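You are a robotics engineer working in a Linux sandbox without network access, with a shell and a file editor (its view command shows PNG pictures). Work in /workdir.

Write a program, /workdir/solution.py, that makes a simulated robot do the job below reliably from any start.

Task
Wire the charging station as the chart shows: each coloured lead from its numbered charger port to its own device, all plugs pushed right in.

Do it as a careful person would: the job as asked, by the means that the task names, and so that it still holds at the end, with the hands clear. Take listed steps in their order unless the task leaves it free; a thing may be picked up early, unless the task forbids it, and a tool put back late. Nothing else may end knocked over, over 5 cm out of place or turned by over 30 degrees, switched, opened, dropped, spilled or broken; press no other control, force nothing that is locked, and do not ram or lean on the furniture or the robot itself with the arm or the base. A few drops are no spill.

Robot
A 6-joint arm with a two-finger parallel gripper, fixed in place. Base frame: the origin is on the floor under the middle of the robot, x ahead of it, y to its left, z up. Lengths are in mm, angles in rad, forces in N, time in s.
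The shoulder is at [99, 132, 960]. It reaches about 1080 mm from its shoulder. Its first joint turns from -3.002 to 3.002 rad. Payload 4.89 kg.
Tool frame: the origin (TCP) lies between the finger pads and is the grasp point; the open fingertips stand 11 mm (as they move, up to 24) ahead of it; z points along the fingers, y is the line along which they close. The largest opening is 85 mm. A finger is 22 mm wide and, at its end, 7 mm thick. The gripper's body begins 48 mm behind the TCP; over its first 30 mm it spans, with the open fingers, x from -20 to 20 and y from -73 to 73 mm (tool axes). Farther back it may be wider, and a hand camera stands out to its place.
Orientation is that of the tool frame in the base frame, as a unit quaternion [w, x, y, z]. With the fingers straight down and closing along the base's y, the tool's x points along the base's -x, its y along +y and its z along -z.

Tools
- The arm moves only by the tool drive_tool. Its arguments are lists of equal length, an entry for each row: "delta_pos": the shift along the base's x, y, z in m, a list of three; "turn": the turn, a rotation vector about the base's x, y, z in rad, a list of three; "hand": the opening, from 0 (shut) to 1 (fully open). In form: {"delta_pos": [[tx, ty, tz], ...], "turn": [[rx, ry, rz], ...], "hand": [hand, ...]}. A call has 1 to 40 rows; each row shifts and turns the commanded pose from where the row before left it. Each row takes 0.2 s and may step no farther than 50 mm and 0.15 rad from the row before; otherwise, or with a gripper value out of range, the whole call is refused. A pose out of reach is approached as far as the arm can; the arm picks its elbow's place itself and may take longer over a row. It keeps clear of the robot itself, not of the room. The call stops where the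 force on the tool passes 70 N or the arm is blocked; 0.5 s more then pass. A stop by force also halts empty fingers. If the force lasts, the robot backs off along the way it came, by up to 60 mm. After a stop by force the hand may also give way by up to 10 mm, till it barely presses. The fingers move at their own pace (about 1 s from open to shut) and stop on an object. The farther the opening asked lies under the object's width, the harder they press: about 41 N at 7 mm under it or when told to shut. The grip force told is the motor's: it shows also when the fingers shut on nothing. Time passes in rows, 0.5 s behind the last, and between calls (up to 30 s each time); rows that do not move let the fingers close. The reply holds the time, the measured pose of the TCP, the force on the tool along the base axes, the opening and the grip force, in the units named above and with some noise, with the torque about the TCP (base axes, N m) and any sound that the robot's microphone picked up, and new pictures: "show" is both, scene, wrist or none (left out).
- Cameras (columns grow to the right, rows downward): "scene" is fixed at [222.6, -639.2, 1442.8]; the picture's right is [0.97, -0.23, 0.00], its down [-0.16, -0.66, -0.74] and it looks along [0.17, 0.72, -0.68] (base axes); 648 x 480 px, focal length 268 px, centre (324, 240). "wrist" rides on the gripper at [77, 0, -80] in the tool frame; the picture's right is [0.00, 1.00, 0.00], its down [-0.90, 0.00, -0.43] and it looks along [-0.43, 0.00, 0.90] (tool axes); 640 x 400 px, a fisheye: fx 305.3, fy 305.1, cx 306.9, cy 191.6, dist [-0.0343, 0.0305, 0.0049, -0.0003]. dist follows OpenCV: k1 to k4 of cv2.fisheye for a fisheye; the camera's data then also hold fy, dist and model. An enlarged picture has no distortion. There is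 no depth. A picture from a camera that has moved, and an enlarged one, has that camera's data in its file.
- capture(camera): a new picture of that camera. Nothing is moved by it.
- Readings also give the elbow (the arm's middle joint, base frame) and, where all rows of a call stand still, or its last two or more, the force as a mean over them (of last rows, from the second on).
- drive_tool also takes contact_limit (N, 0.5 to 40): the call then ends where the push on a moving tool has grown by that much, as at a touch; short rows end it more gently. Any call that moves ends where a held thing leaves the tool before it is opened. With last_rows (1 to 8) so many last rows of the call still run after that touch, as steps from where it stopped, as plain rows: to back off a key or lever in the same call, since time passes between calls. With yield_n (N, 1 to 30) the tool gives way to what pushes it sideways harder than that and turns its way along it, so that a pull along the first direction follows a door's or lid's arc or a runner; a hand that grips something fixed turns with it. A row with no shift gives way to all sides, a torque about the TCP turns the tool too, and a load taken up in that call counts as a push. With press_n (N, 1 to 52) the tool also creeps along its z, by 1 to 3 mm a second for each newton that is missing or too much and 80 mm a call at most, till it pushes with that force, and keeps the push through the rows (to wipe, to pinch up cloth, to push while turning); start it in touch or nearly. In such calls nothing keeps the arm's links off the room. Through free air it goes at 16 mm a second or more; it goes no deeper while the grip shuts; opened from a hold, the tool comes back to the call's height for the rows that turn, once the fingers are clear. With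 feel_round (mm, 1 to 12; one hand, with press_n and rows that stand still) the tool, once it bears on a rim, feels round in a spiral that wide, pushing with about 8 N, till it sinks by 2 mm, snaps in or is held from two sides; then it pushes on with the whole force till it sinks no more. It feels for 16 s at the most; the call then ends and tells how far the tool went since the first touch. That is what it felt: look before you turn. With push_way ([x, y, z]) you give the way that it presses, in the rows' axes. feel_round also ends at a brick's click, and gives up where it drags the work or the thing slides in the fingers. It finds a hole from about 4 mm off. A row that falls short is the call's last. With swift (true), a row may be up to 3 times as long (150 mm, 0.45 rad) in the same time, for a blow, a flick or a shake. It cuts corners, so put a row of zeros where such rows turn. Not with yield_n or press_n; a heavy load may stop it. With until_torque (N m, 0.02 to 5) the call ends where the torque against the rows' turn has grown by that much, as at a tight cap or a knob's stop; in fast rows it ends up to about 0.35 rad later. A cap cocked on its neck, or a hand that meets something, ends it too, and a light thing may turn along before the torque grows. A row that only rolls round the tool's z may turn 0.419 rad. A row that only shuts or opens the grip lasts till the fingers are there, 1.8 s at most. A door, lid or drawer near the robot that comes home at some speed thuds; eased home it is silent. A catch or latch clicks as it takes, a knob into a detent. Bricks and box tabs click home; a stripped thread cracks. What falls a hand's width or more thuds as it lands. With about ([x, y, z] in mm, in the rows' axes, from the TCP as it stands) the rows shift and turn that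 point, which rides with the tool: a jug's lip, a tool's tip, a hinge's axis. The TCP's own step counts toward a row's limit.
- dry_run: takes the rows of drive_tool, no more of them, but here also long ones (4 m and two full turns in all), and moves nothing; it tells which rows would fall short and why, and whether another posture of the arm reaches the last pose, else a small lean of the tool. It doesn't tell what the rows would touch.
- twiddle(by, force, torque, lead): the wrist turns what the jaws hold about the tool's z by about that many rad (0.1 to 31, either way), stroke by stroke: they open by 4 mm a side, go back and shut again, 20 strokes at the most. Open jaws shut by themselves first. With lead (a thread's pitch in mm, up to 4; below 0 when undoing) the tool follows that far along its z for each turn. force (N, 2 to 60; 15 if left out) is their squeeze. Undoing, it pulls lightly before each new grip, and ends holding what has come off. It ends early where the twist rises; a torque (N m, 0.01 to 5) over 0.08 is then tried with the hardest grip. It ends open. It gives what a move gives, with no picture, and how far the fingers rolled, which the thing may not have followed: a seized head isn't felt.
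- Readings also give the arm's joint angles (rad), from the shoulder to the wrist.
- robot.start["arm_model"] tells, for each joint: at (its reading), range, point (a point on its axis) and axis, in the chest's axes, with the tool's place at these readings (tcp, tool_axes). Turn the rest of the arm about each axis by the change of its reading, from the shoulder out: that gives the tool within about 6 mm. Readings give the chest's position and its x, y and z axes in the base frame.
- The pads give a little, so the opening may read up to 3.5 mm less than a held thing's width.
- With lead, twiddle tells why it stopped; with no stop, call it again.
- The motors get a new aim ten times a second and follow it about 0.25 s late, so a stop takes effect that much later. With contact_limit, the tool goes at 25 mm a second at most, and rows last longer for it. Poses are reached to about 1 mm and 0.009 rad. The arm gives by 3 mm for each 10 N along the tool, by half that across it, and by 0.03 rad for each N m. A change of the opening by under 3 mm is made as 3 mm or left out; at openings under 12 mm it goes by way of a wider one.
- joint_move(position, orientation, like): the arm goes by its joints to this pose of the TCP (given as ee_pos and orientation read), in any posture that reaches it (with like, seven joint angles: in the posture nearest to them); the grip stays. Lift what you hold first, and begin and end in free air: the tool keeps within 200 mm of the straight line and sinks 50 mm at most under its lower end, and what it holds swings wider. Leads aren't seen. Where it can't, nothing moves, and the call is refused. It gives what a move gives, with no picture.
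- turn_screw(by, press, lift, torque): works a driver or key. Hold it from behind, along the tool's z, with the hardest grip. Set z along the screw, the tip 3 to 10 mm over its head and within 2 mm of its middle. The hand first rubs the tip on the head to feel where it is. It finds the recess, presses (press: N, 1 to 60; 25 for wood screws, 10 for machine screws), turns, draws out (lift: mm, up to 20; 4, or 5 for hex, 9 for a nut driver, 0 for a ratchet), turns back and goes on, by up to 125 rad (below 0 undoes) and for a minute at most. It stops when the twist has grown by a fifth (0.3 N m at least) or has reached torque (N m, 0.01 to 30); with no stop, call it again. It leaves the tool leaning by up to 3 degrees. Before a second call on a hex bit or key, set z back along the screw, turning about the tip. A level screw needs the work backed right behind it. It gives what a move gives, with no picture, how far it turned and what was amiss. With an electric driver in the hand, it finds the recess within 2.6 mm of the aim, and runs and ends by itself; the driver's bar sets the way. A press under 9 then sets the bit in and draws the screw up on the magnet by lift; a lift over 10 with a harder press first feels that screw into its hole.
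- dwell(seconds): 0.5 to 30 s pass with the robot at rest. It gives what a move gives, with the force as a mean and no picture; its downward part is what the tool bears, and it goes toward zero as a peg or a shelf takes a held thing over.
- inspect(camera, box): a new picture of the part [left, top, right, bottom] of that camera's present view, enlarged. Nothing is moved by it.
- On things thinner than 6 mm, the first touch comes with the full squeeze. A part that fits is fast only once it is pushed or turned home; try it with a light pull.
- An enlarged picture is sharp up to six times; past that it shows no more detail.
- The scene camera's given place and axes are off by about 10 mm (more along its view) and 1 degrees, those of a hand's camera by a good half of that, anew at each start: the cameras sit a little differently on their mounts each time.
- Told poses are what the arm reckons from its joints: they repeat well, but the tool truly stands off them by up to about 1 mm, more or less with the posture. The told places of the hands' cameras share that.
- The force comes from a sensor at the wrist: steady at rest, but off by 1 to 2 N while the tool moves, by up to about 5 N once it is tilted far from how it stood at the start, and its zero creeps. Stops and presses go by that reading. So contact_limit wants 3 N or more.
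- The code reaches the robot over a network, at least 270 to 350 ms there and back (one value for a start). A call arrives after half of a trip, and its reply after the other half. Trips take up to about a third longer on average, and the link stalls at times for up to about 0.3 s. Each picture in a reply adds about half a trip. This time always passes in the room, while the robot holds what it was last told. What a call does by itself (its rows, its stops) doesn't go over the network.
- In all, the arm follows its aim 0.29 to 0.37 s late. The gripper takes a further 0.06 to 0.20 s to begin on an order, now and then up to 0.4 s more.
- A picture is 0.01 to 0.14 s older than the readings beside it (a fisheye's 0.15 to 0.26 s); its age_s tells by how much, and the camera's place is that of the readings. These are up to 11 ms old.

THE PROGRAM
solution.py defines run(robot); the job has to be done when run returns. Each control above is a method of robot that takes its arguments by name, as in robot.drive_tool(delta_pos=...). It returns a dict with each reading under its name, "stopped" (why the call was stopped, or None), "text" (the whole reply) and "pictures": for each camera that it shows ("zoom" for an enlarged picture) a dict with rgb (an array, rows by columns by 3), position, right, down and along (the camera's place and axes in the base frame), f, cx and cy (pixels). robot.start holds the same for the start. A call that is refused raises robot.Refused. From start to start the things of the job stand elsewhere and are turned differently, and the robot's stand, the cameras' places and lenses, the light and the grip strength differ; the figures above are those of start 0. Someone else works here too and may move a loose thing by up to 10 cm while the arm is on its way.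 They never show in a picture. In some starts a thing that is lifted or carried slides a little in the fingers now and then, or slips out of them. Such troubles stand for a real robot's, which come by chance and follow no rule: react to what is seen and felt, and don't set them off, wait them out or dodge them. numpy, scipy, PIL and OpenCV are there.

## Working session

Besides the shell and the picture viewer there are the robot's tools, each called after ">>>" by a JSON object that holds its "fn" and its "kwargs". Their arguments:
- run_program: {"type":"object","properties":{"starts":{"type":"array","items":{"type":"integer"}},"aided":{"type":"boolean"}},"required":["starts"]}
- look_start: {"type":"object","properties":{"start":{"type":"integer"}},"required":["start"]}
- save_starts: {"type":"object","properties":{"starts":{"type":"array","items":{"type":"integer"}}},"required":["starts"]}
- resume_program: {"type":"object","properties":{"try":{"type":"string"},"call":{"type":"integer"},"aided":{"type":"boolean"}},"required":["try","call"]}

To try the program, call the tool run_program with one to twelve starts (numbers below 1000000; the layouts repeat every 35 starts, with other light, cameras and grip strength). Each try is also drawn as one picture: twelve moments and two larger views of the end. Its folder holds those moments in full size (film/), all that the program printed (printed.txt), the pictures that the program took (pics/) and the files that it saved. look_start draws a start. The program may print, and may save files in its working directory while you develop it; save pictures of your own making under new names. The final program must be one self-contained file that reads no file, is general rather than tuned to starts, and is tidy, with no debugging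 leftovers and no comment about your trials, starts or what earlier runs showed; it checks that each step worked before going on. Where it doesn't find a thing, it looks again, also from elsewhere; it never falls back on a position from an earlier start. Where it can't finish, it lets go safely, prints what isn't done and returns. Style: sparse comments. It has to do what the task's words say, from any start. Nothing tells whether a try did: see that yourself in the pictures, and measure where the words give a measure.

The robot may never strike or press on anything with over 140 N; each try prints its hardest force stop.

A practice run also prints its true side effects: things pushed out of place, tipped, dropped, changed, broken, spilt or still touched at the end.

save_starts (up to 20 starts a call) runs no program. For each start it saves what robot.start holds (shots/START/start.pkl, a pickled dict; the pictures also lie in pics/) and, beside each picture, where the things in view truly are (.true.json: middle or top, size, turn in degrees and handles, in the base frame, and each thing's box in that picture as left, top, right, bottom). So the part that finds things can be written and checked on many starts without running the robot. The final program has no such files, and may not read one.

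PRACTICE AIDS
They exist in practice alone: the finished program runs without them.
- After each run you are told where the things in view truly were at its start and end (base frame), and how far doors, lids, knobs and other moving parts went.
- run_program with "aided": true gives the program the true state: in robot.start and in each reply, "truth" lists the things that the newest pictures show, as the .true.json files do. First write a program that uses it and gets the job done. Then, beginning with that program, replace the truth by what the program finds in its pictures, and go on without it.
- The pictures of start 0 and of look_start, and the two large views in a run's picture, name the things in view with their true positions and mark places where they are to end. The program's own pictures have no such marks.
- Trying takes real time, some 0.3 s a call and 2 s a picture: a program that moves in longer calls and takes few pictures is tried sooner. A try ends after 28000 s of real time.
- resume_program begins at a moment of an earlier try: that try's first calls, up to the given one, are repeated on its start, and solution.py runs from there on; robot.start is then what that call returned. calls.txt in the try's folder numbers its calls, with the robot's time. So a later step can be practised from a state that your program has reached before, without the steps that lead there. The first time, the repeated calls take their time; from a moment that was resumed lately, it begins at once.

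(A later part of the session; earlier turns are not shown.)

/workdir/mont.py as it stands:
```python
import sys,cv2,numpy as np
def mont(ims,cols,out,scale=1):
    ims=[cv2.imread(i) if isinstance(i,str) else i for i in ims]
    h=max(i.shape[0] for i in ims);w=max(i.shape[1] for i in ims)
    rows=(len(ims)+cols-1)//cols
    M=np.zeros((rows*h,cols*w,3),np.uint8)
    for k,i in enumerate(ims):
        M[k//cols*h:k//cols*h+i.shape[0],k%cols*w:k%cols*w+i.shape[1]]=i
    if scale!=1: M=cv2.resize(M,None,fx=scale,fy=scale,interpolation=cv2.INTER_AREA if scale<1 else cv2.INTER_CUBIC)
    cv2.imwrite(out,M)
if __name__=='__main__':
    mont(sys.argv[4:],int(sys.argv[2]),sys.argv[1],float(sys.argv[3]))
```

View /workdir/v/a.png

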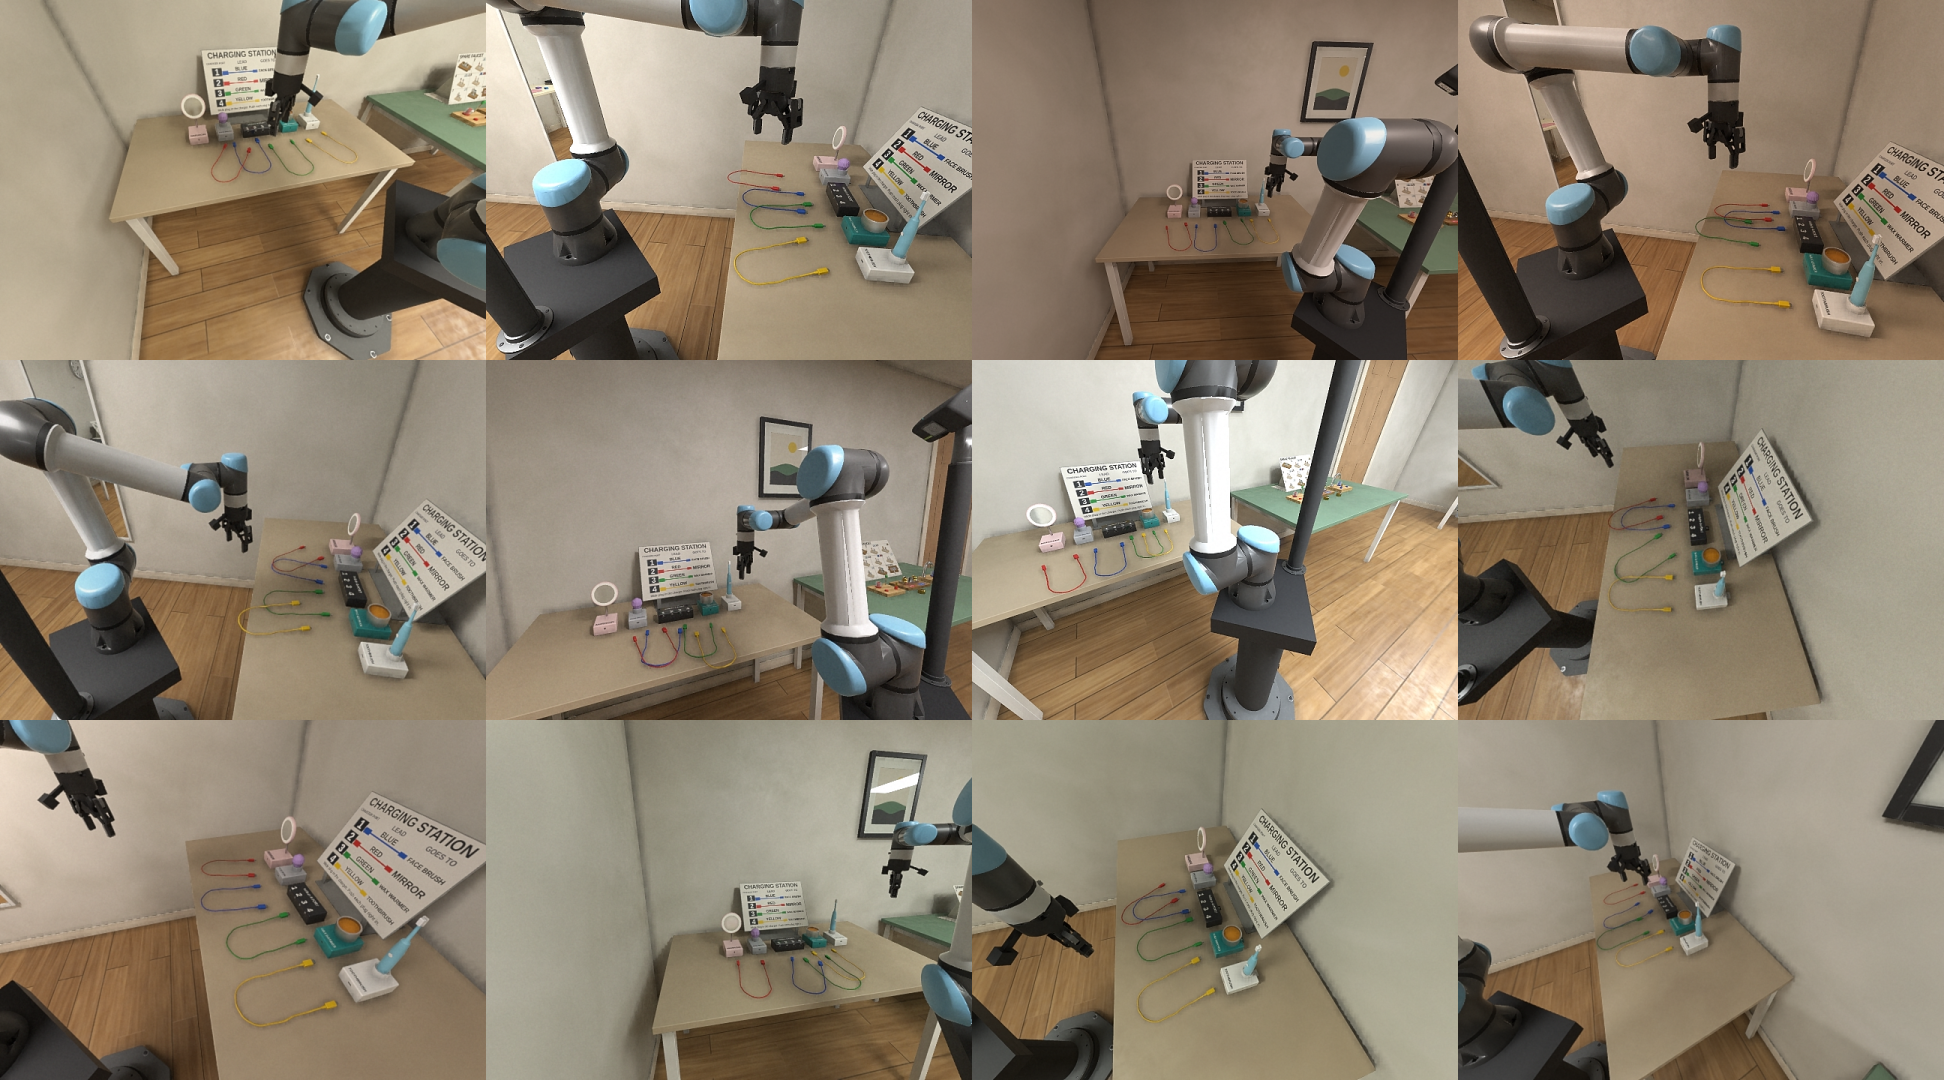

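View /workdir/v/b.png

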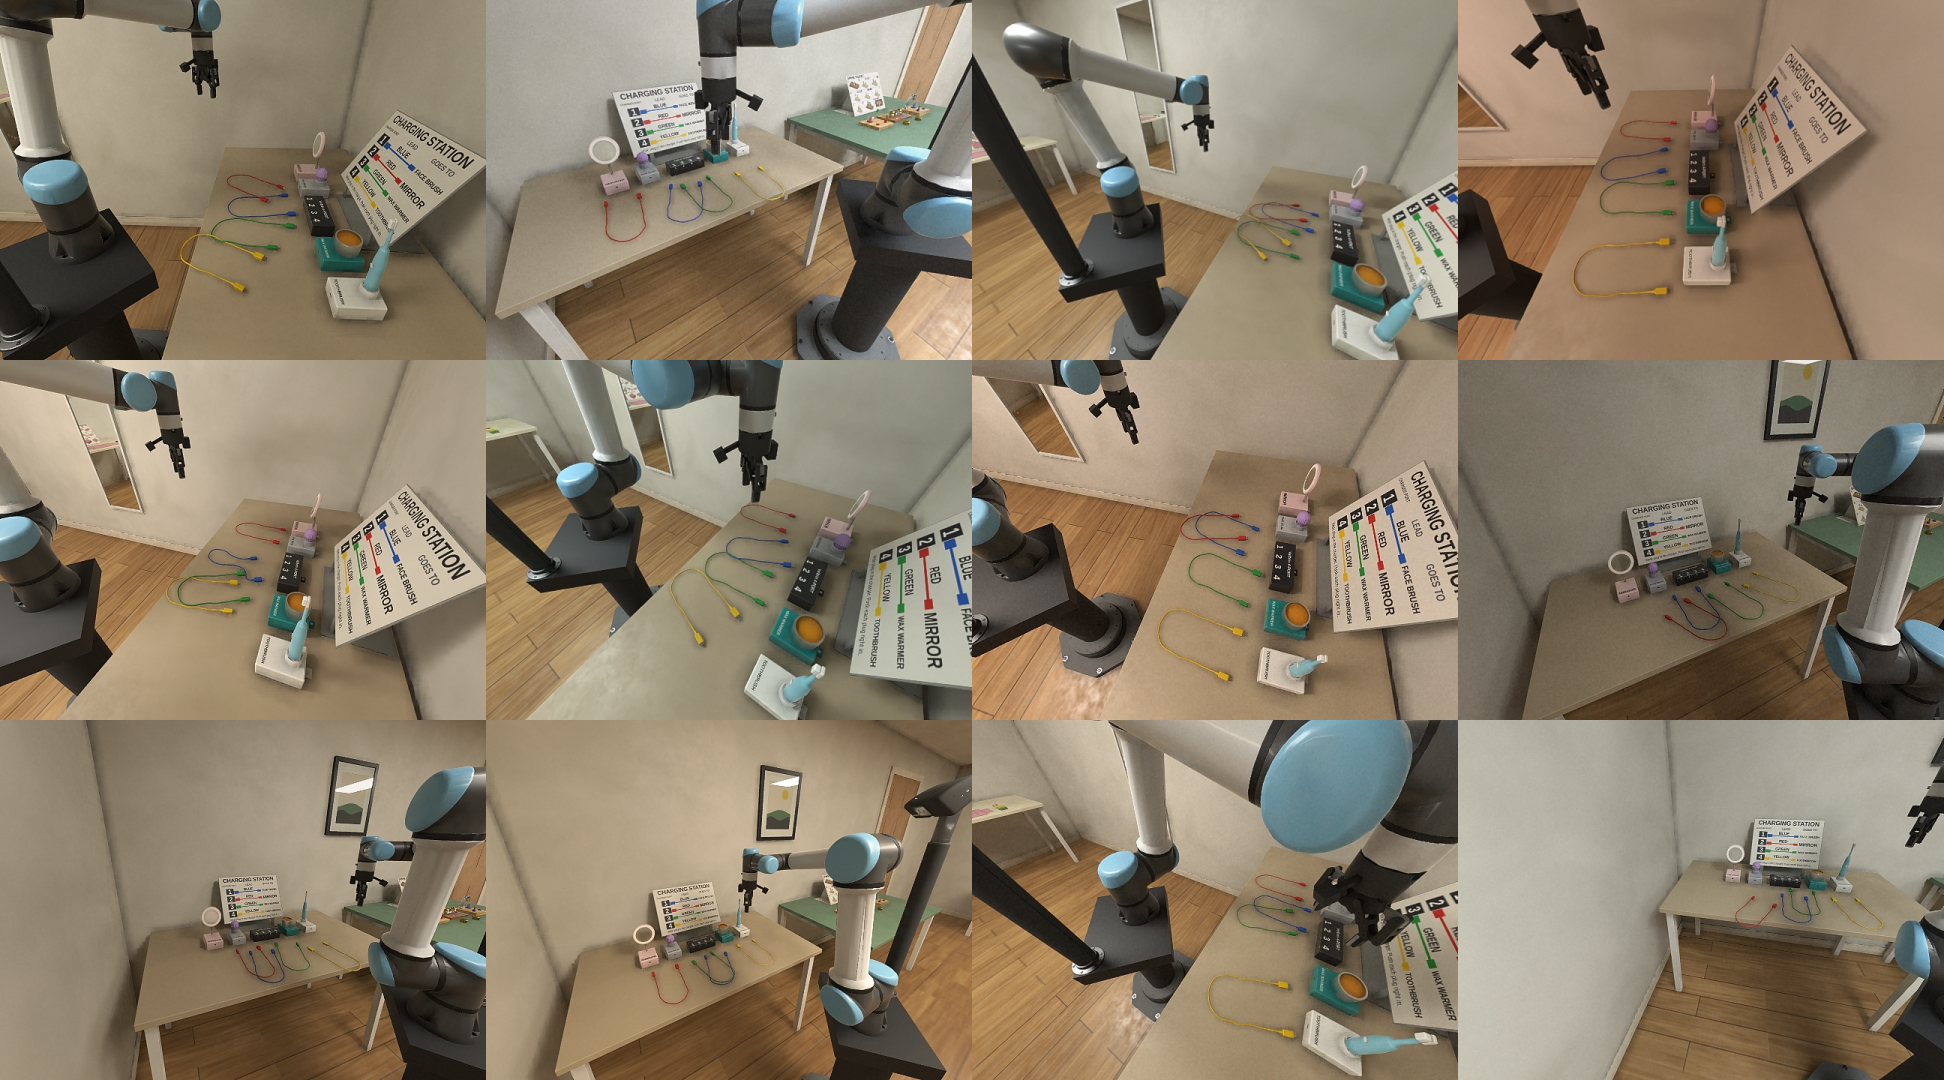

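```bash
cd /workdir; cat > solution.py <<'E'
import numpy as np, cv2
from scipy.spatial.transform import Rotation as Rot

def pose_of(r):
    w,x,y,z=r['orientation']
    return np.array(r['ee_pos'],float), Rot.from_quat([x,y,z,w]).as_matrix()

def tool_rot(yaw,tilt=0.):
    u=np.array([np.cos(yaw),np.sin(yaw),0]); v=np.array([-u[1],u[0],0]); d=np.array([0,0,-1.])
    z=d*np.cos(tilt)+u*np.sin(tilt)
    return np.column_stack([np.cross(v,z),v,z])

class Arm:
    def __init__(s,robot):
        s.robot=robot; s.last=robot.start; s.p,s.R=pose_of(robot.start); s.hand=1.
    def go(s,p,R=None,hand=None,step=40,settle=1,**kw):
        R=s.R if R is None else R
        if hand is not None: s.hand=hand
        d=np.array(p,float)-s.p; w=Rot.from_matrix(R@s.R.T).as_rotvec()
        n=max(1,int(np.ceil(max(np.linalg.norm(d)/step,np.linalg.norm(w)/.13))))
        r=s.robot.drive_tool(delta_pos=[list(d/n/1000)]*n+[[0,0,0]]*settle,turn=[list(w/n)]*n+[[0,0,0]]*settle,hand=[s.hand]*(n+settle),**kw)
        s.last=r; s.p,s.R=np.array(p,float),R
        q,Q=pose_of(r)
        print('go',np.round(p,1),np.round(q-s.p,1),np.round(Rot.from_matrix(Q@R.T).as_rotvec(),4),r['stopped'],r['ft_force'],r['grip_width'])
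        if r['stopped']: s.p,s.R=q,Q
        return r

def run(robot):
    a=Arm(robot)
    yaw=-np.pi/4
    u=np.array([1,-1,0])/2**.5; v=np.array([1,1,0])/2**.5; z=np.array([0,0,1.])
    P=lambda a,b,c:a*u+b*v+c*z
    r=a.go(P(520,380,1080),tool_rot(yaw,0.2),show='both')
    print(r['text']); print([k for k in r])
    r=a.go(P(620,380,1000),tool_rot(yaw,0.0),show='wrist')
    for b in (640,510,380,250,120):
        a.go(P(690,b,860),tool_rot(yaw,0.35),show='wrist')
        r=robot.inspect(camera='wrist',box=[200,120,420,330])
    print(r['text']); print({k:(v if k!='rgb' else v.shape) for k,v in r['pictures']['zoom'].items()})
    a.go(P(690,380,810),tool_rot(yaw,0.35),show='both')
    robot.inspect(camera='wrist',box=[200,120,420,330])
E
python3 - <<'E'
import json,pickle,numpy as np
for s in range(35):
    T={}
    for c in('scene','wrist'):
        for t in json.load(open(f'shots/{s}/pics/000_{c}.true.json'))['things']: T[t['name']]=t
    f=lambda c:f"({(c[0]-c[1])/2**.5:.0f},{(c[0]+c[1])/2**.5:.0f})"
    print(s,' '.join(f"{n[0]}{n.split()[1][0]}{f(T[n]['centre'])}{T[n]['yaw']+135:.0f}" for n in sorted(T) if 'lead' not in n))
E
```

```text
0 bn(691,442)-8 bw(675,323)-8 gr(738,264)-2 gw(742,385)-2 rr(645,608)-6 rw(632,489)-6 yn(660,60)-3 yw(668,180)-3
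1 bw(607,513)-14 et(771,140)0 gr(645,297)1 rr(642,806)-13 rw(617,689)-13 yn(611,89)-3 yw(619,209)-3
2 bn(676,533)-2 bw(672,413)-2 gr(676,358)8 gw(673,467)5 rr(658,719)4 rw(665,599)4 yn(692,170)-20 yw(733,283)-19
3 bn(696,330)-6 bw(685,210)-6 et(821,-60)0 gr(643,110)18 gw(606,223)21 rr(650,466)-23 rw(602,356)-23 wc(974,187)-2 yn(607,57)-32 yw(672,159)-29
4 bn(667,592)7 bw(682,473)7 et(822,140)0 gr(614,296)-4 gw(623,415)-4 rr(649,796)12 rw(673,679)12 yn(602,133)-10 yw(624,250)-10
5 bn(665,375)11 bw(694,259)13 et(821,-60)0 gr(601,209)0 gw(610,318)-5 rr(687,600)-14 rw(657,484)-14 yn(706,-1)7 yw(692,120)7
6 bw(663,334)-20 et(871,-10)0 gr(676,143)6 gw(663,263)6 rw(641,500)-9 yn(713,94)15 yw(684,211)15
7 bn(726,555)0 bw(726,433)9 gr(721,247)-2 gw(725,367)-2 rr(639,593)32 rw(699,491)24 yn(719,192)4 yw(711,311)4
8 bw(673,260)-7 et(871,40)0 gr(712,211)-8 gw(740,328)-8 rw(651,544)-26 yn(740,-2)10 yw(722,117)10
9 bn(731,378)8 bw(749,260)3 gr(776,194)-5 gw(796,311)-4 rr(697,559)28 rw(752,453)28 yn(683,31)-29 yw(715,151)-29
10 bn(573,413)28 bw(643,303)24 gr(643,244)5 gw(610,372)5 rr(585,694)-22 rw(540,583)-22 yn(656,52)20 yw(615,165)20
11 bn(692,494)-6 bw(699,372)2 gr(647,202)6 gw(635,321)6 rr(690,540)-28 rw(630,435)-27 yn(678,1)21 yw(637,114)21
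12 bn(681,448)-7 bw(668,329)-6 et(870,90)0 gr(713,252)6 gw(699,376)9 rr(611,595)-12 rw(585,477)-12 yn(682,64)19 yw(645,178)19
13 bn(629,555)-1 bw(627,435)-1 et(821,90)0 gr(681,254)10 gw(660,372)10 rr(621,738)15 rw(653,622)15 yn(676,71)-1 yw(678,190)-1
14 bn(630,511)5 bw(641,392)8 et(771,40)0 gr(539,277)-7 gw(512,417)-5 rr(584,567)5 rw(593,448)5 yn(613,47)5 yw(602,167)5
15 bn(738,559)-10 bw(707,444)-14 gr(709,262)6 gw(698,381)6 rr(649,710)37 rw(733,623)36 yn(631,188)15 yw(602,305)15
16 bn(723,588)-6 bw(685,452)-11 et(871,140)0 gr(679,310)-13 gw(711,425)-13 rr(692,640)10 rw(718,515)10 yn(618,270)-5 yw(630,390)-6
17 bn(675,482)-3 bw(670,362)-3 et(871,40)0 gr(711,188)-3 gw(717,308)-3 rr(642,680)12 rw(667,564)12 yn(694,125)-4 yw(714,245)-5
18 bn(664,448)-3 bw(637,326)5 fb(821,474)0 gr(660,175)31 gw(599,278)31 rr(573,496)16 rw(607,381)14 yn(634,-37)-7 yw(644,83)-8
19 bn(740,457)-9 bw(721,338)-9 gr(791,158)4 gw(783,278)4 rr(776,651)-17 rw(741,536)-17 yn(773,-37)0 yw(774,83)0
20 bw(593,169)-25 et(821,-60)0 gr(636,99)2 gw(633,220)0 rw(656,437)-8 yn(687,23)2 yw(683,143)2
21 bn(781,440)-4 bw(774,320)-1 gr(791,154)4 gw(781,274)4 rr(695,503)25 rw(738,395)21 yn(788,-25)12 yw(765,93)12
22 bn(576,531)25 bw(629,422)25 et(771,90)0 gr(565,272)3 gw(557,392)3 wc(928,379)1 yn(630,122)0 yw(631,243)0
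23 bn(626,392)7 bw(641,274)7 gr(564,107)-5 gw(628,208)-11 rr(617,456)-36 rw(547,359)-36 yn(472,-33)-28 yw(524,71)-29
24 bn(657,517)-23 bw(609,407)-19 gr(631,353)0 gw(631,473)-1 rr(680,764)-7 rw(664,646)-7 yn(573,107)-7 yw(589,226)-7
25 bn(682,503)-8 bw(668,383)-3 gr(630,220)6 gw(616,343)-3 rr(598,541)24 rw(638,438)20 yn(531,172)-34 yw(595,273)-29
26 bn(583,436)18 bw(590,322)14 et(771,-10)0 fb(771,475)0 gr(629,148)-3 gw(624,267)3 rr(606,619)-9 rw(588,500)-9 yn(636,-63)3 yw(631,57)3
27 bn(567,454)24 bw(617,344)24 gr(602,245)26 gw(547,354)23 rr(645,718)-6 rw(632,600)-6 yn(564,187)12 yw(540,304)14
28 bn(639,402)27 bw(691,295)21 fb(821,425)0 gr(674,112)0 gw(652,223)1 rr(605,581)2 rw(609,462)2 yn(585,-67)-20 yw(627,45)-20
29 bn(761,406)-17 bw(724,283)-11 gr(771,96)-12 gw(795,214)-12 rr(674,453)11 rw(719,347)14 yn(752,-108)-8 yw(769,10)-8
30 bn(715,422)4 bw(723,303)3 et(871,-10)0 gr(694,158)20 gw(653,272)20 rr(616,486)28 rw(672,380)28 yn(706,-18)32 yw(642,83)32
31 bn(637,398)-11 bw(612,281)-12 et(821,-60)0 gr(631,115)-18 gw(668,228)-18 rr(672,457)-1 rw(670,337)-1 yn(586,-40)11 yw(565,77)11
32 bn(708,371)-14 bw(680,255)-13 et(871,40)0 gr(720,321)13 gw(697,445)9 rr(713,657)0 rw(713,537)0 yn(711,25)1 yw(710,144)1
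33 bn(636,436)-1 bw(634,316)-1 et(771,-10)0 fb(771,475)0 gr(602,275)17 gw(567,390)17 rr(590,610)1 rw(590,490)1 wc(929,300)0 yn(653,-46)19 yw(614,69)19
34 bw(669,259)-6 et(871,40)0 gr(737,205)-5 gw(747,325)-5 rr(617,537)-27 rw(561,430)-27 yn(700,1)8 yw(686,120)8
```

>>> {"fn": "run_program", "kwargs": {"starts": [0]}}

```text
start 0: the program ran to its end; ended at 22 s after 14 calls; force stops 0; side effects: none; picture: runs/004_start0/film.png
truly, at the start (base frame, mm): red lead middle [753.0, 42.0, 743.0]; red wide plug middle [793.0, -101.0, 745.0], turned -141.0 degrees; red round plug middle [886.0, -26.0, 746.0], turned -141.0 degrees; blue lead middle [672.0, -104.0, 743.0]; blue wide plug middle [706.0, -249.0, 745.0], turned -143.0 degrees; blue narrow plug middle [801.0, -176.0, 745.0], turned -143.0 degrees; yellow lead middle [464.0, -283.0, 743.0]; yellow wide plug middle [599.0, -345.0, 745.0], turned -138.0 degrees; yellow narrow plug middle [509.0, -424.0, 745.0], turned -138.0 degrees; green lead middle [660.0, -195.0, 743.0]; green wide plug middle [797.0, -253.0, 745.0], turned -137.0 degrees; green round plug middle [709.0, -335.0, 746.0], turned -137.0 degrees
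truly, at the end (base frame, mm): red lead middle [753.0, 42.0, 743.0]; red wide plug middle [793.0, -101.0, 745.0], turned -141.0 degrees; red round plug middle [886.0, -26.0, 746.0], turned -141.0 degrees; blue lead middle [672.0, -104.0, 743.0]; blue wide plug middle [706.0, -249.0, 745.0], turned -143.0 degrees; blue narrow plug middle [801.0, -176.0, 745.0], turned -143.0 degrees; yellow lead middle [464.0, -283.0, 743.0]; yellow wide plug middle [599.0, -345.0, 745.0], turned -138.0 degrees; yellow narrow plug middle [509.0, -424.0, 745.0], turned -138.0 degrees; green lead middle [660.0, -195.0, 743.0]; green wide plug middle [797.0, -253.0, 745.0], turned -137.0 degrees; green round plug middle [709.0, -335.0, 746.0], turned -137.0 degrees; face brush middle [1022.0, -210.0, 819.0], turned -135.0 degrees; electric toothbrush middle [679.0, -552.0, 890.0], turned -135.0 degrees; wiring chart middle [1005.0, -452.0, 905.0], turned -135.0 degrees
go [ 636.4  -99.  1080. ] [ 0.2  0.2 -0.5] [ 0.0032  0.0013 -0.0005] None [0.2, -0.6, 0.3] 85.1
clock: 2.4
ee_pos: [636.6, -98.8, 1079.5]
orientation: [0.091, 0.381, 0.919, -0.037]
ft_force: [0.2, -0.6, 0.3]
wrist_torque: [0.07, 0.03, 0.01]
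grip_width: 85.1
finger_force: 0.1
joint angles: [-0.368, 0.115, 0.0, 1.67, 1.965, 1.648, 0.41]
elbow: [108.0, -11.2, 1382.1]
joints allow a turn about the tool's z of: [2.618, -3.316]
chest position: [-0.1, -0.1, 960.0]
chest axes: [[1.0, 0.0, 0.0], [0.0, 1.0, 0.0], [0.0, 0.0, 1.0]]
['stopped', 'text', 'clock', 'ee_pos', 'orientation', 'ft_force', 'wrist_torque', 'grip_width', 'finger_force', 'joint angles', 'elbow', "joints allow a turn about the tool's z of", 'chest position', 'chest axes', 'pictures']
go [ 707.1 -169.7 1000. ] [-0.3  0.4 -0.1] [ 0.0037 -0.0015  0.0014] None [0.2, 0.4, 0.6] 85.1
go [940.5 -35.4 860. ] [-0.3  0.4 -0.3] [-0.0018  0.0026 -0.0007] None [-0.4, -0.8, 0.7] 85.1
go [ 848.5 -127.3  860. ] [ 0.4  0.4 -0.1] [ 0.0001  0.0019 -0.0004] None [-0.1, -0.6, 0.3] 85.1
go [ 756.6 -219.2  860. ] [-0.2 -0.2 -0.3] [ 0.0001  0.0019 -0.0004] None [0.5, -0.8, 0.2] 85.1
go [ 664.7 -311.1  860. ] [-0.5  0.4  0.1] [ 0.0001  0.0019 -0.0004] None [-0.2, -0.9, 0.2] 85.1
go [ 572.8 -403.1  860. ] [-0.5 -0.1 -0.2] [ 0.0001  0.0019 -0.0004] None [0.0, -0.5, 0.9] 85.1
2.55 times; it has an f, cx and cy of its own
{'position': array([ 501.6, -333.6,  908. ]), 'right': array([ 0.7092,  0.705 , -0.0034]), 'down': array([ 0.496 , -0.4955,  0.7131]), 'along': array([ 0.501 , -0.5074, -0.7011]), 'f': 778.5, 'cx': 309.8, 'cy': 216.0, 'age_s': 0.195, 'rgb': (640, 640, 3)}
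go [ 756.6 -219.2  810. ] [-0.2  0.4  0.2] [-0.0018  0.0026 -0.0007] None [-0.6, -1.1, 0.5] 85.1
```

```bash
cd /workdir; ls runs/004_start0 runs/004_start0/*/; cat runs/004_start0/calls.txt | cut -c1-200; python3 mont.py v/a.png 3 1 runs/004_start0/pics/*wrist.png;  python3 mont.py v/b.png 3 1 runs/004_start0/pics/*zoom*.png
```

```text
runs/004_start0:
calls.txt
film
film.png
pics
printed.txt
solution.py

runs/004_start0/film/:
00_0s.png
01_2s.png
02_2s.png
03_8s.png
04_8s.png
05_13s.png
06_13s.png
07_18s.png
08_18s.png
09_21s.png
10_21s.png
11_22s.png

runs/004_start0/pics/:
000_scene.json
000_scene.png
000_wrist.json
000_wrist.png
001_scene.json
001_scene.png
001_wrist.json
001_wrist.png
002_wrist.json
002_wrist.png
003_wrist.json
003_wrist.png
005_zoom.json
005_zoom.png
006_wrist.json
006_wrist.png
007_zoom.json
007_zoom.png
008_wrist.json
008_wrist.png
010_zoom.json
010_zoom.png
011_wrist.json
011_wrist.png
012_zoom.json
012_zoom.png
013_wrist.json
013_wrist.png
015_zoom.json
015_zoom.png
016_scene.json
016_scene.png
016_wrist.json
016_wrist.png
017_zoom.json
017_zoom.png
1 2.4 s drive_tool
2 4.7 s drive_tool
3 7.6 s drive_tool
4 8.0 s inspect
5 10.2 s drive_tool
6 10.7 s inspect
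7 12.8 s drive_tool
8 13.2 s inspect
9 15.3 s drive_tool
10 15.8 s inspect
11 17.9 s drive_tool
12 18.4 s inspect
13 21.1 s drive_tool
14 21.7 s inspect
```

View /workdir/v/a.png

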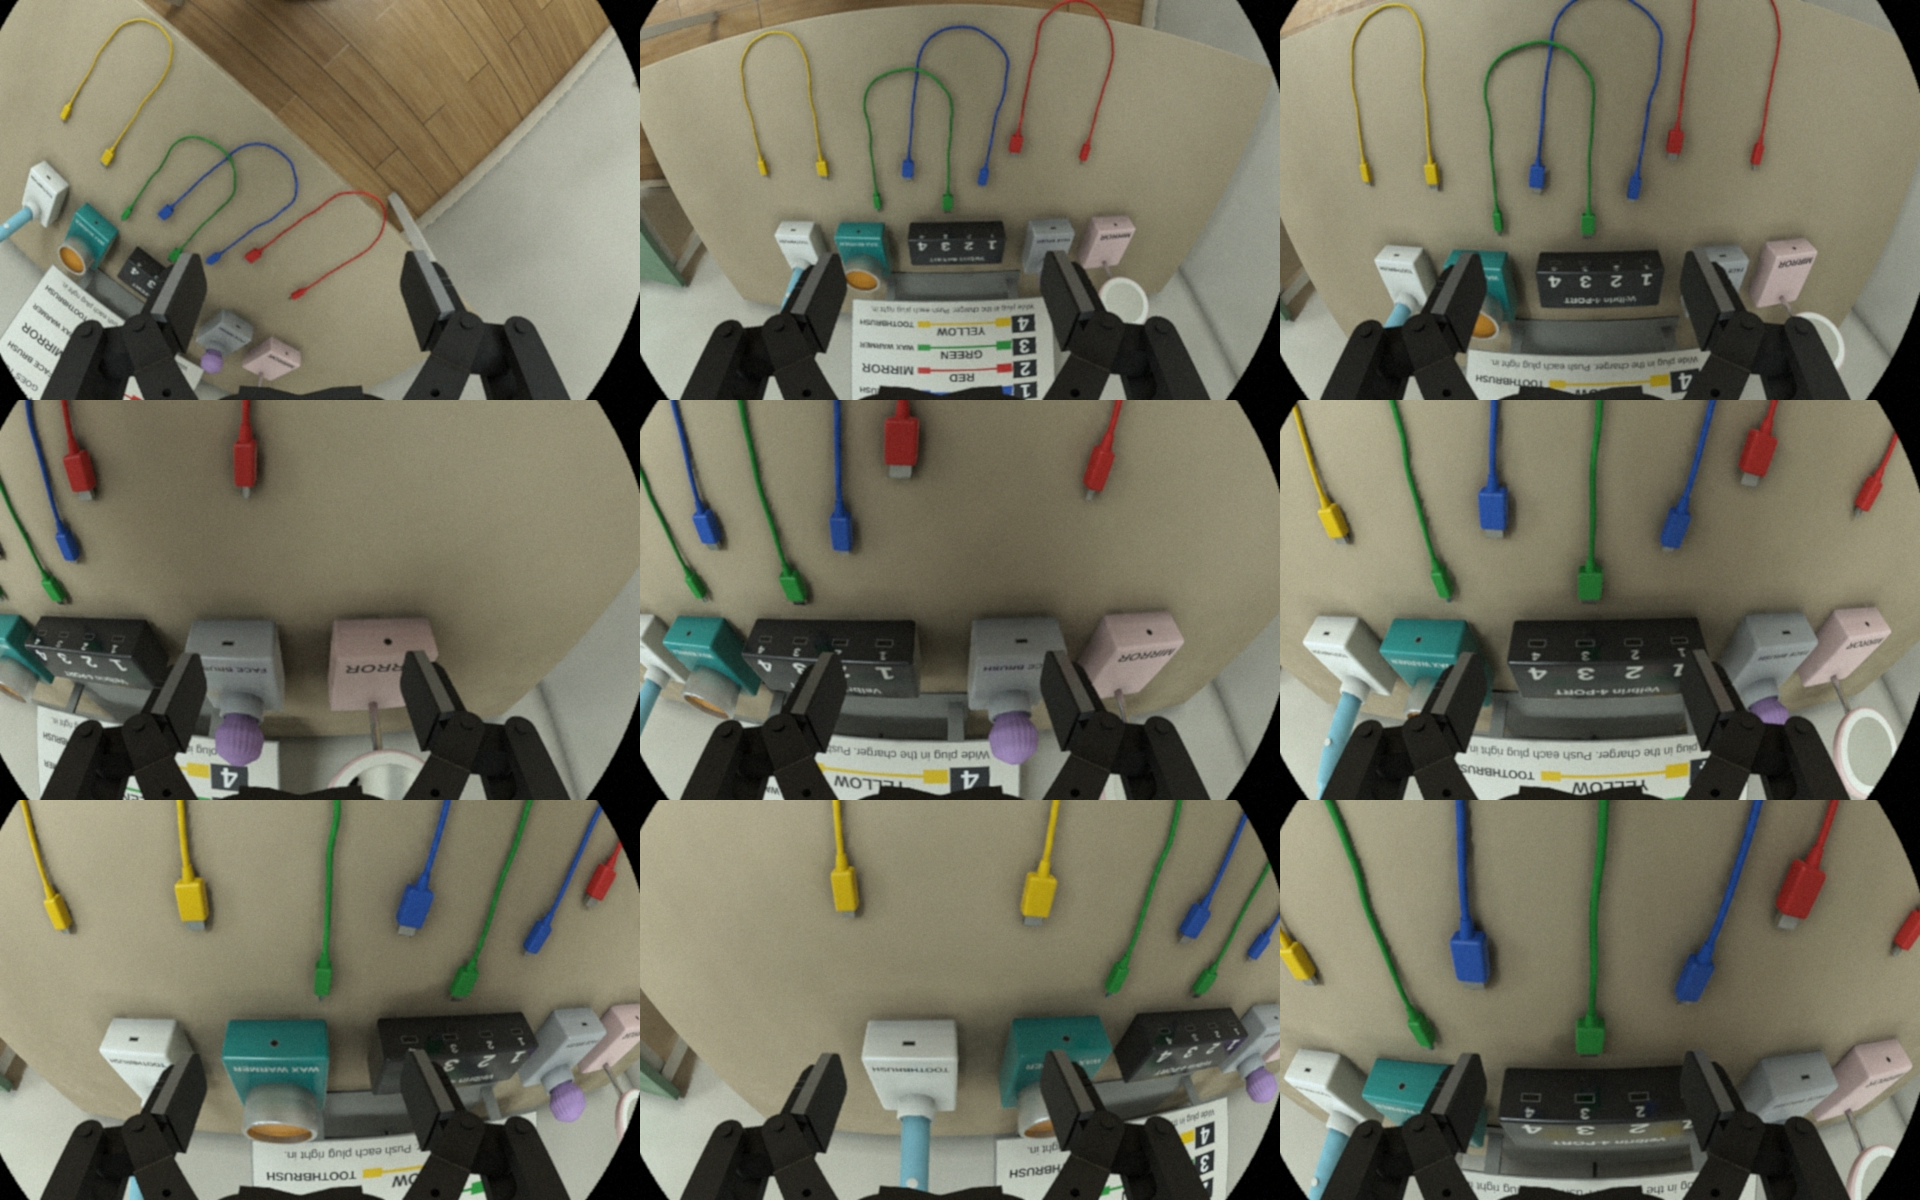

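View /workdir/v/b.png

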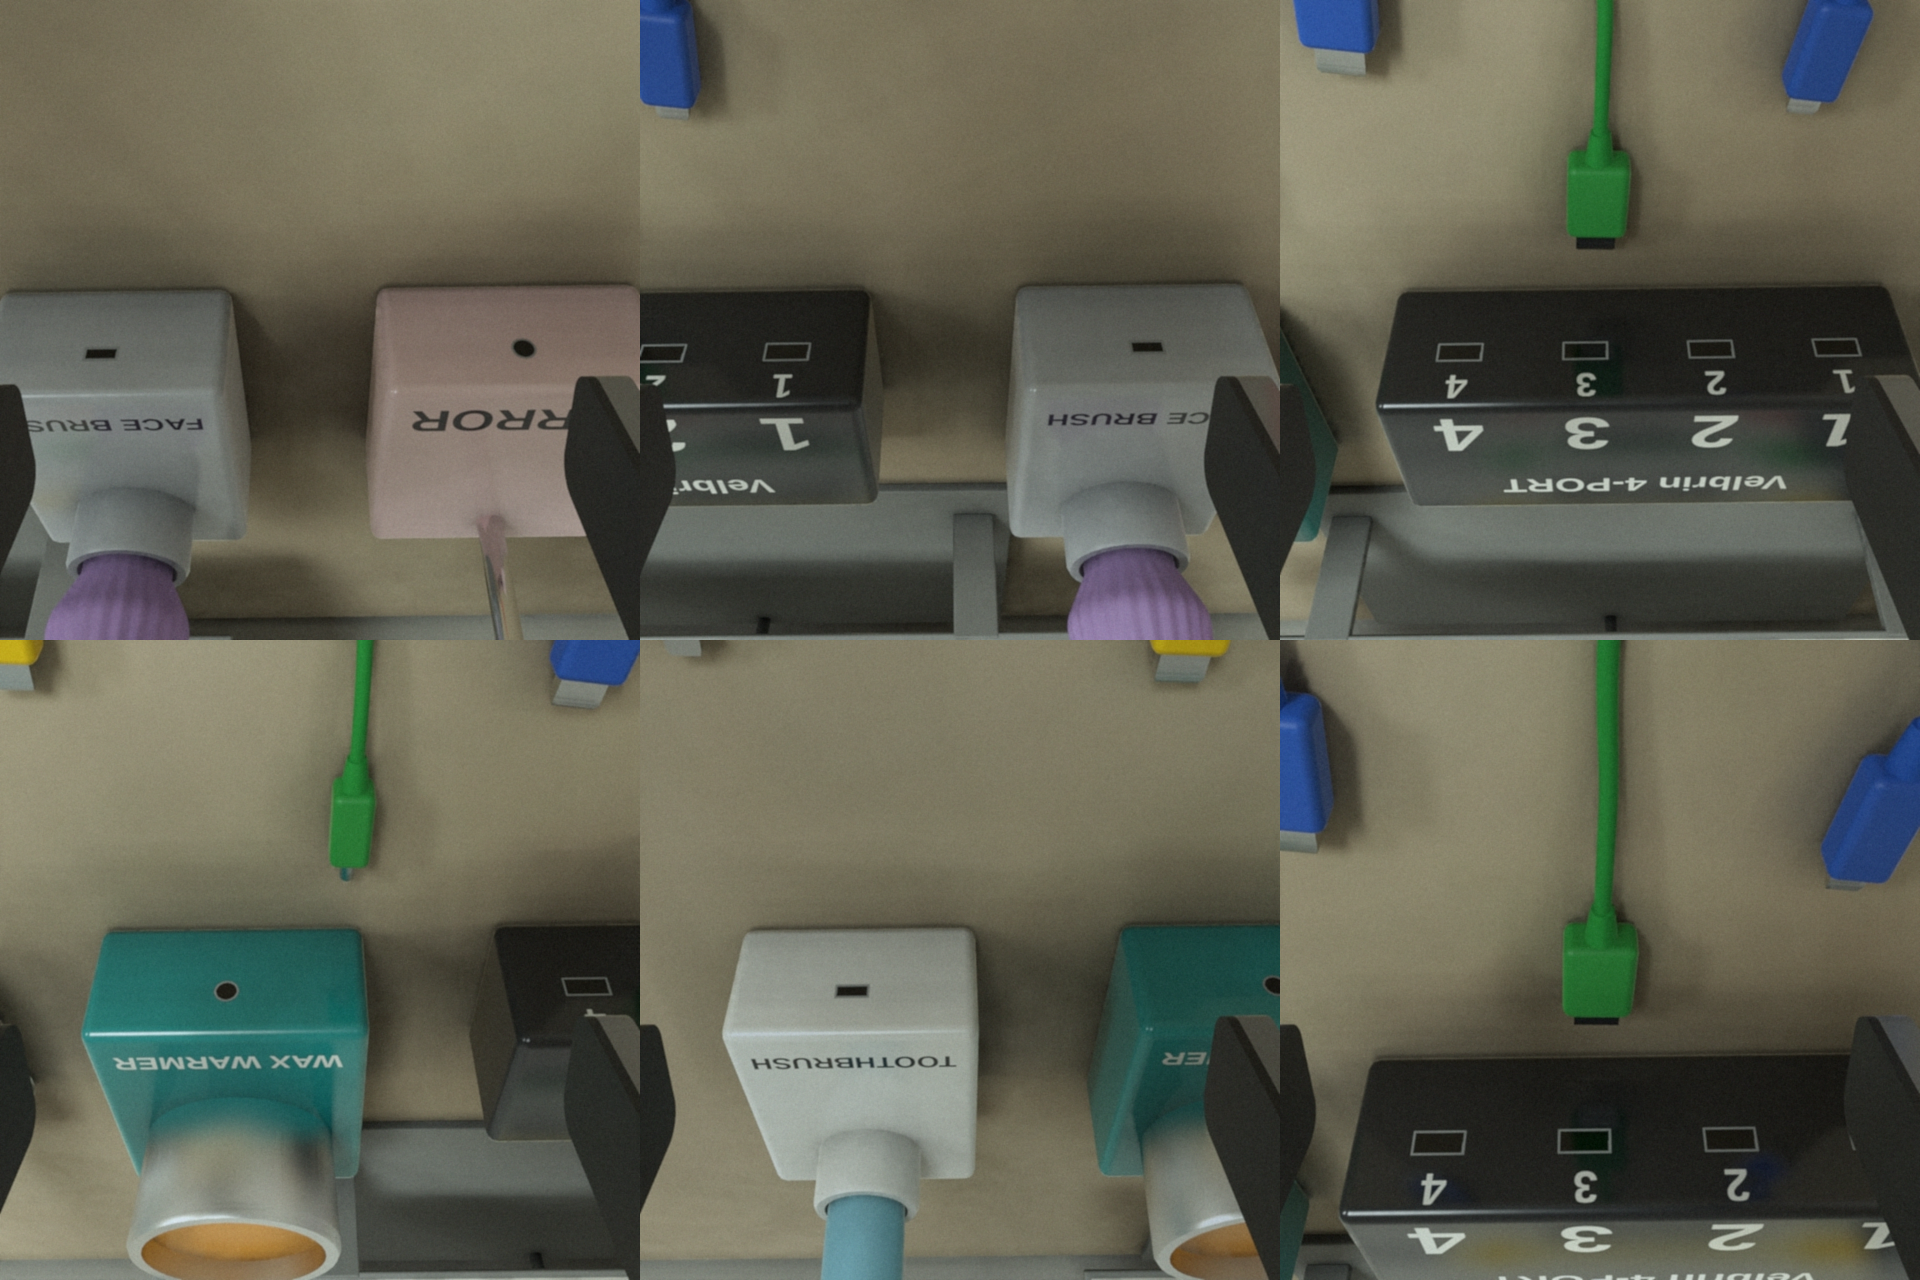

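```bash
cd /workdir; cat > dev.py <<'E'
import json,cv2,numpy as np
from scipy.spatial.transform import Rotation as Rot
from scipy.optimize import least_squares
S=np.array([[1,-1,0],[1,1,0],[0,0,2**.5]])/2**.5
def load(p):
    d=json.load(open(p+'.json')); d={k:(np.array(v) if isinstance(v,list) else v) for k,v in d.items()}
    d['rgb']=cv2.imread(p+'.png')[...,::-1].copy(); return d
def campose(d,c=np.zeros(6)):
    R=np.column_stack([d['right'],d['down'],d['along']]); U,_,V=np.linalg.svd(R); R=U@V
    return S@(d['position']+R@c[:3]), S@R@Rot.from_rotvec(c[3:6]).as_matrix()
def proj(d,X,c=np.zeros(6)):
    p,R=campose(d,c); Y=(np.asarray(X,float)-p)@R
    if 'dist' in d:
        r=np.hypot(Y[...,0],Y[...,1])+1e-9; t=np.arctan2(r,Y[...,2]); k=d['dist']
        s=t*(1+k[0]*t**2+k[1]*t**4+k[2]*t**6+k[3]*t**8)/r
    else: s=1/Y[...,2]
    return np.stack([d['f']*Y[...,0]*s+d['cx'],d.get('fy',d['f'])*Y[...,1]*s+d['cy']],-1)
def rect(d,o,ex,ey,w,h,c=np.zeros(6)):
    j,i=np.meshgrid(np.arange(w),np.arange(h)); X=np.array(o,float)+j[...,None]*np.array(ex,float)+i[...,None]*np.array(ey,float)
    m=proj(d,X,c).astype(np.float32); return cv2.remap(d['rgb'],m[...,0],m[...,1],cv2.INTER_CUBIC)
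E
cat > t1.py <<'E'
from dev import *
D='runs/004_start0/pics/'
Z={k:load(D+k+'_zoom') for k in('005','007','010','012','015','017')}
obs=[('005','fb',101,353.5),('005','mi',524,348),('007','p1',147,351.5),('007','fb',507.5,346.5),('010','p4',179.5,352),('010','p3',305,350.5),('010','p2',430.5,349),('010','p1',556,347.5),
('012','wx',226,350.5),('012','p4',586.5,346.5),('015','tb',212,351),('017','p4',158.5,502),('017','p3',304.5,500.5),('017','p2',450.5,499)]
names=sorted({o[1] for o in obs})
def res(x):
    return np.concatenate([proj(Z[k],[x[0],x[2+names.index(n)],x[1]])-[a,b] for k,n,a,b in obs])
r=least_squares(res,[820,765,500,600,400,380,350,320,90,200]);print(dict(zip(['u','z']+names,r.x.round(1))),r.fun.round(1))
u=r.x[0]
ims=[rect(Z[k],[u,v+70,795],[0,-.2,0],[0,0,-.2],700,300) for k,v in(('005',640),('007',520),('010',380),('012',240),('015',110),('017',380))]
from mont import mont
mont([i[...,::-1] for i in ims],2,'v/a.png')
E
python3 t1.py
```

```text
{'u': np.float64(798.2), 'z': np.float64(763.9), 'fb': np.float64(571.7), 'mi': np.float64(707.0), 'p1': np.float64(456.4), 'p2': np.float64(417.0), 'p3': np.float64(376.9), 'p4': np.float64(336.7), 'tb': np.float64(86.4), 'wx': np.float64(221.1)} [-0.3 -3.7 -0.   2.3  0.3 -2.7  0.3  2.9  1.1 -2.4  1.5 -0.8  1.7  0.8
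 -0.3  2.4  0.  -0.5  0.4  3.9  0.  -1.2 -1.3 -2.2 -1.3 -0.3 -1.4  1.5]
```

View /workdir/v/a.png

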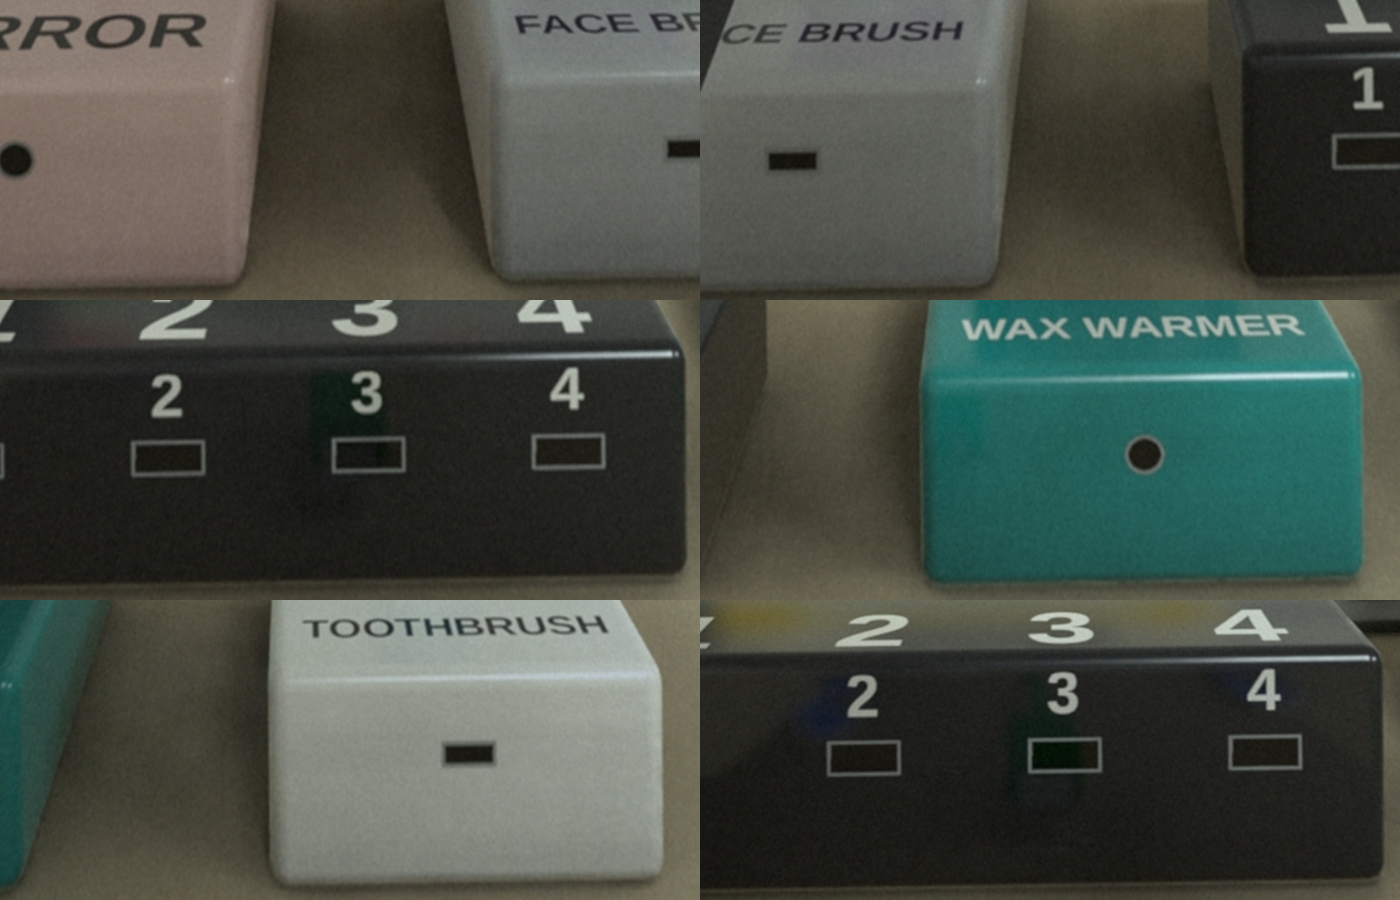

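```bash
cd /workdir; cat > base.py <<'E'
import numpy as np, cv2
from scipy.spatial.transform import Rotation as Rot
u=np.array([1,-1,0])/2**.5; v=np.array([1,1,0])/2**.5; z=np.array([0,0,1.])
S=np.array([u,v,z]); YAW=-np.pi/4
P=lambda a,b,c:a*u+b*v+c*z
def pose_of(r):
    w,x,y,z=r['orientation']
    return np.array(r['ee_pos'],float), Rot.from_quat([x,y,z,w]).as_matrix()

def tool_rot(yaw,tilt=0.):
    u=np.array([np.cos(yaw),np.sin(yaw),0]); v=np.array([-u[1],u[0],0]); d=np.array([0,0,-1.])
    z=d*np.cos(tilt)+u*np.sin(tilt)
    return np.column_stack([np.cross(v,z),v,z])

class Arm:
    def __init__(s,robot):
        s.robot=robot; s.last=robot.start; s.p,s.R=pose_of(robot.start); s.hand=1.
    def go(s,p=None,R=None,hand=None,step=40,settle=1,**kw):
        R=s.R if R is None else R
        p=s.p if p is None else p
        if hand is not None: s.hand=hand/85
        d=np.array(p,float)-s.p; w=Rot.from_matrix(R@s.R.T).as_rotvec()
        n=max(1,int(np.ceil(max(np.linalg.norm(d)/step,np.linalg.norm(w)/.13))))
        r=s.robot.drive_tool(delta_pos=[list(d/n/1000)]*n+[[0,0,0]]*settle,turn=[list(w/n)]*n+[[0,0,0]]*settle,hand=[s.hand]*(n+settle),**kw)
        s.last=r; s.p,s.R=np.array(p,float),R
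        q,Q=pose_of(r)
        print('go',np.round(S@q,1),np.round(S@(q-s.p),1),np.round(S@Rot.from_matrix(Q@R.T).as_rotvec(),4),r['stopped'],(S@r['ft_force']).round(1),(S@r['wrist_torque']).round(2),r['grip_width'],r['finger_force'],[l for l in r['text'].split('\n') if ':' not in l or 'sound' in l or 'felt' in l])
        if r['stopped']: s.p,s.R=q,Q
        return r
    def zoom(s,box): return s.robot.inspect(camera='wrist',box=box)
E
cat base.py > solution.py; cat >> solution.py <<'E'
def run(robot):
    a=Arm(robot)
    r=a.go(P(620,380,1000),tool_rot(YAW,0.0),show='wrist')
    T={t['name']:t for t in r['truth']} if isinstance(r['truth'],list) else r['truth']
    print(r['truth'])
    t=T['green wide plug']; yaw=np.radians(t['yaw']+90); c=np.array(t['centre']); c[2]=0
    a.go(c+z*800,tool_rot(yaw),hand=32,show='wrist')
    a.zoom([227,190,387,350])
    a.go(c+z*770)
    r=a.go(c+z*755,contact_limit=5,step=2,show='both')
    print(r['text'])
    robot.inspect(camera='scene',box=[420,180,560,320])
    a.go(a.p+z*2.5)
    a.go(hand=0,settle=3,show='wrist')
    a.zoom([247,220,367,340])
    zc=a.p[2]
    a.go(a.p+z*20.5,show='wrist')
    a.zoom([247,220,367,340])
    a.go(P(765,380,zc+20.5),tool_rot(YAW),show='wrist')
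    a.zoom([247,230,367,350])
    robot.inspect(camera='scene',box=[420,180,560,320])
    for k in range(16):
        r=a.go(a.p+u*1.5,settle=2)
        if k%3==0: a.zoom([247,230,367,350])
        if abs(np.dot(r['ft_force'],u))>30: break
    print(r['text'])
    a.zoom([247,230,367,350])
    a.go(hand=28,settle=3)
    a.go(a.p+z*40,show='wrist')
    a.zoom([247,180,367,300])
E
```

```text
(no output)
```

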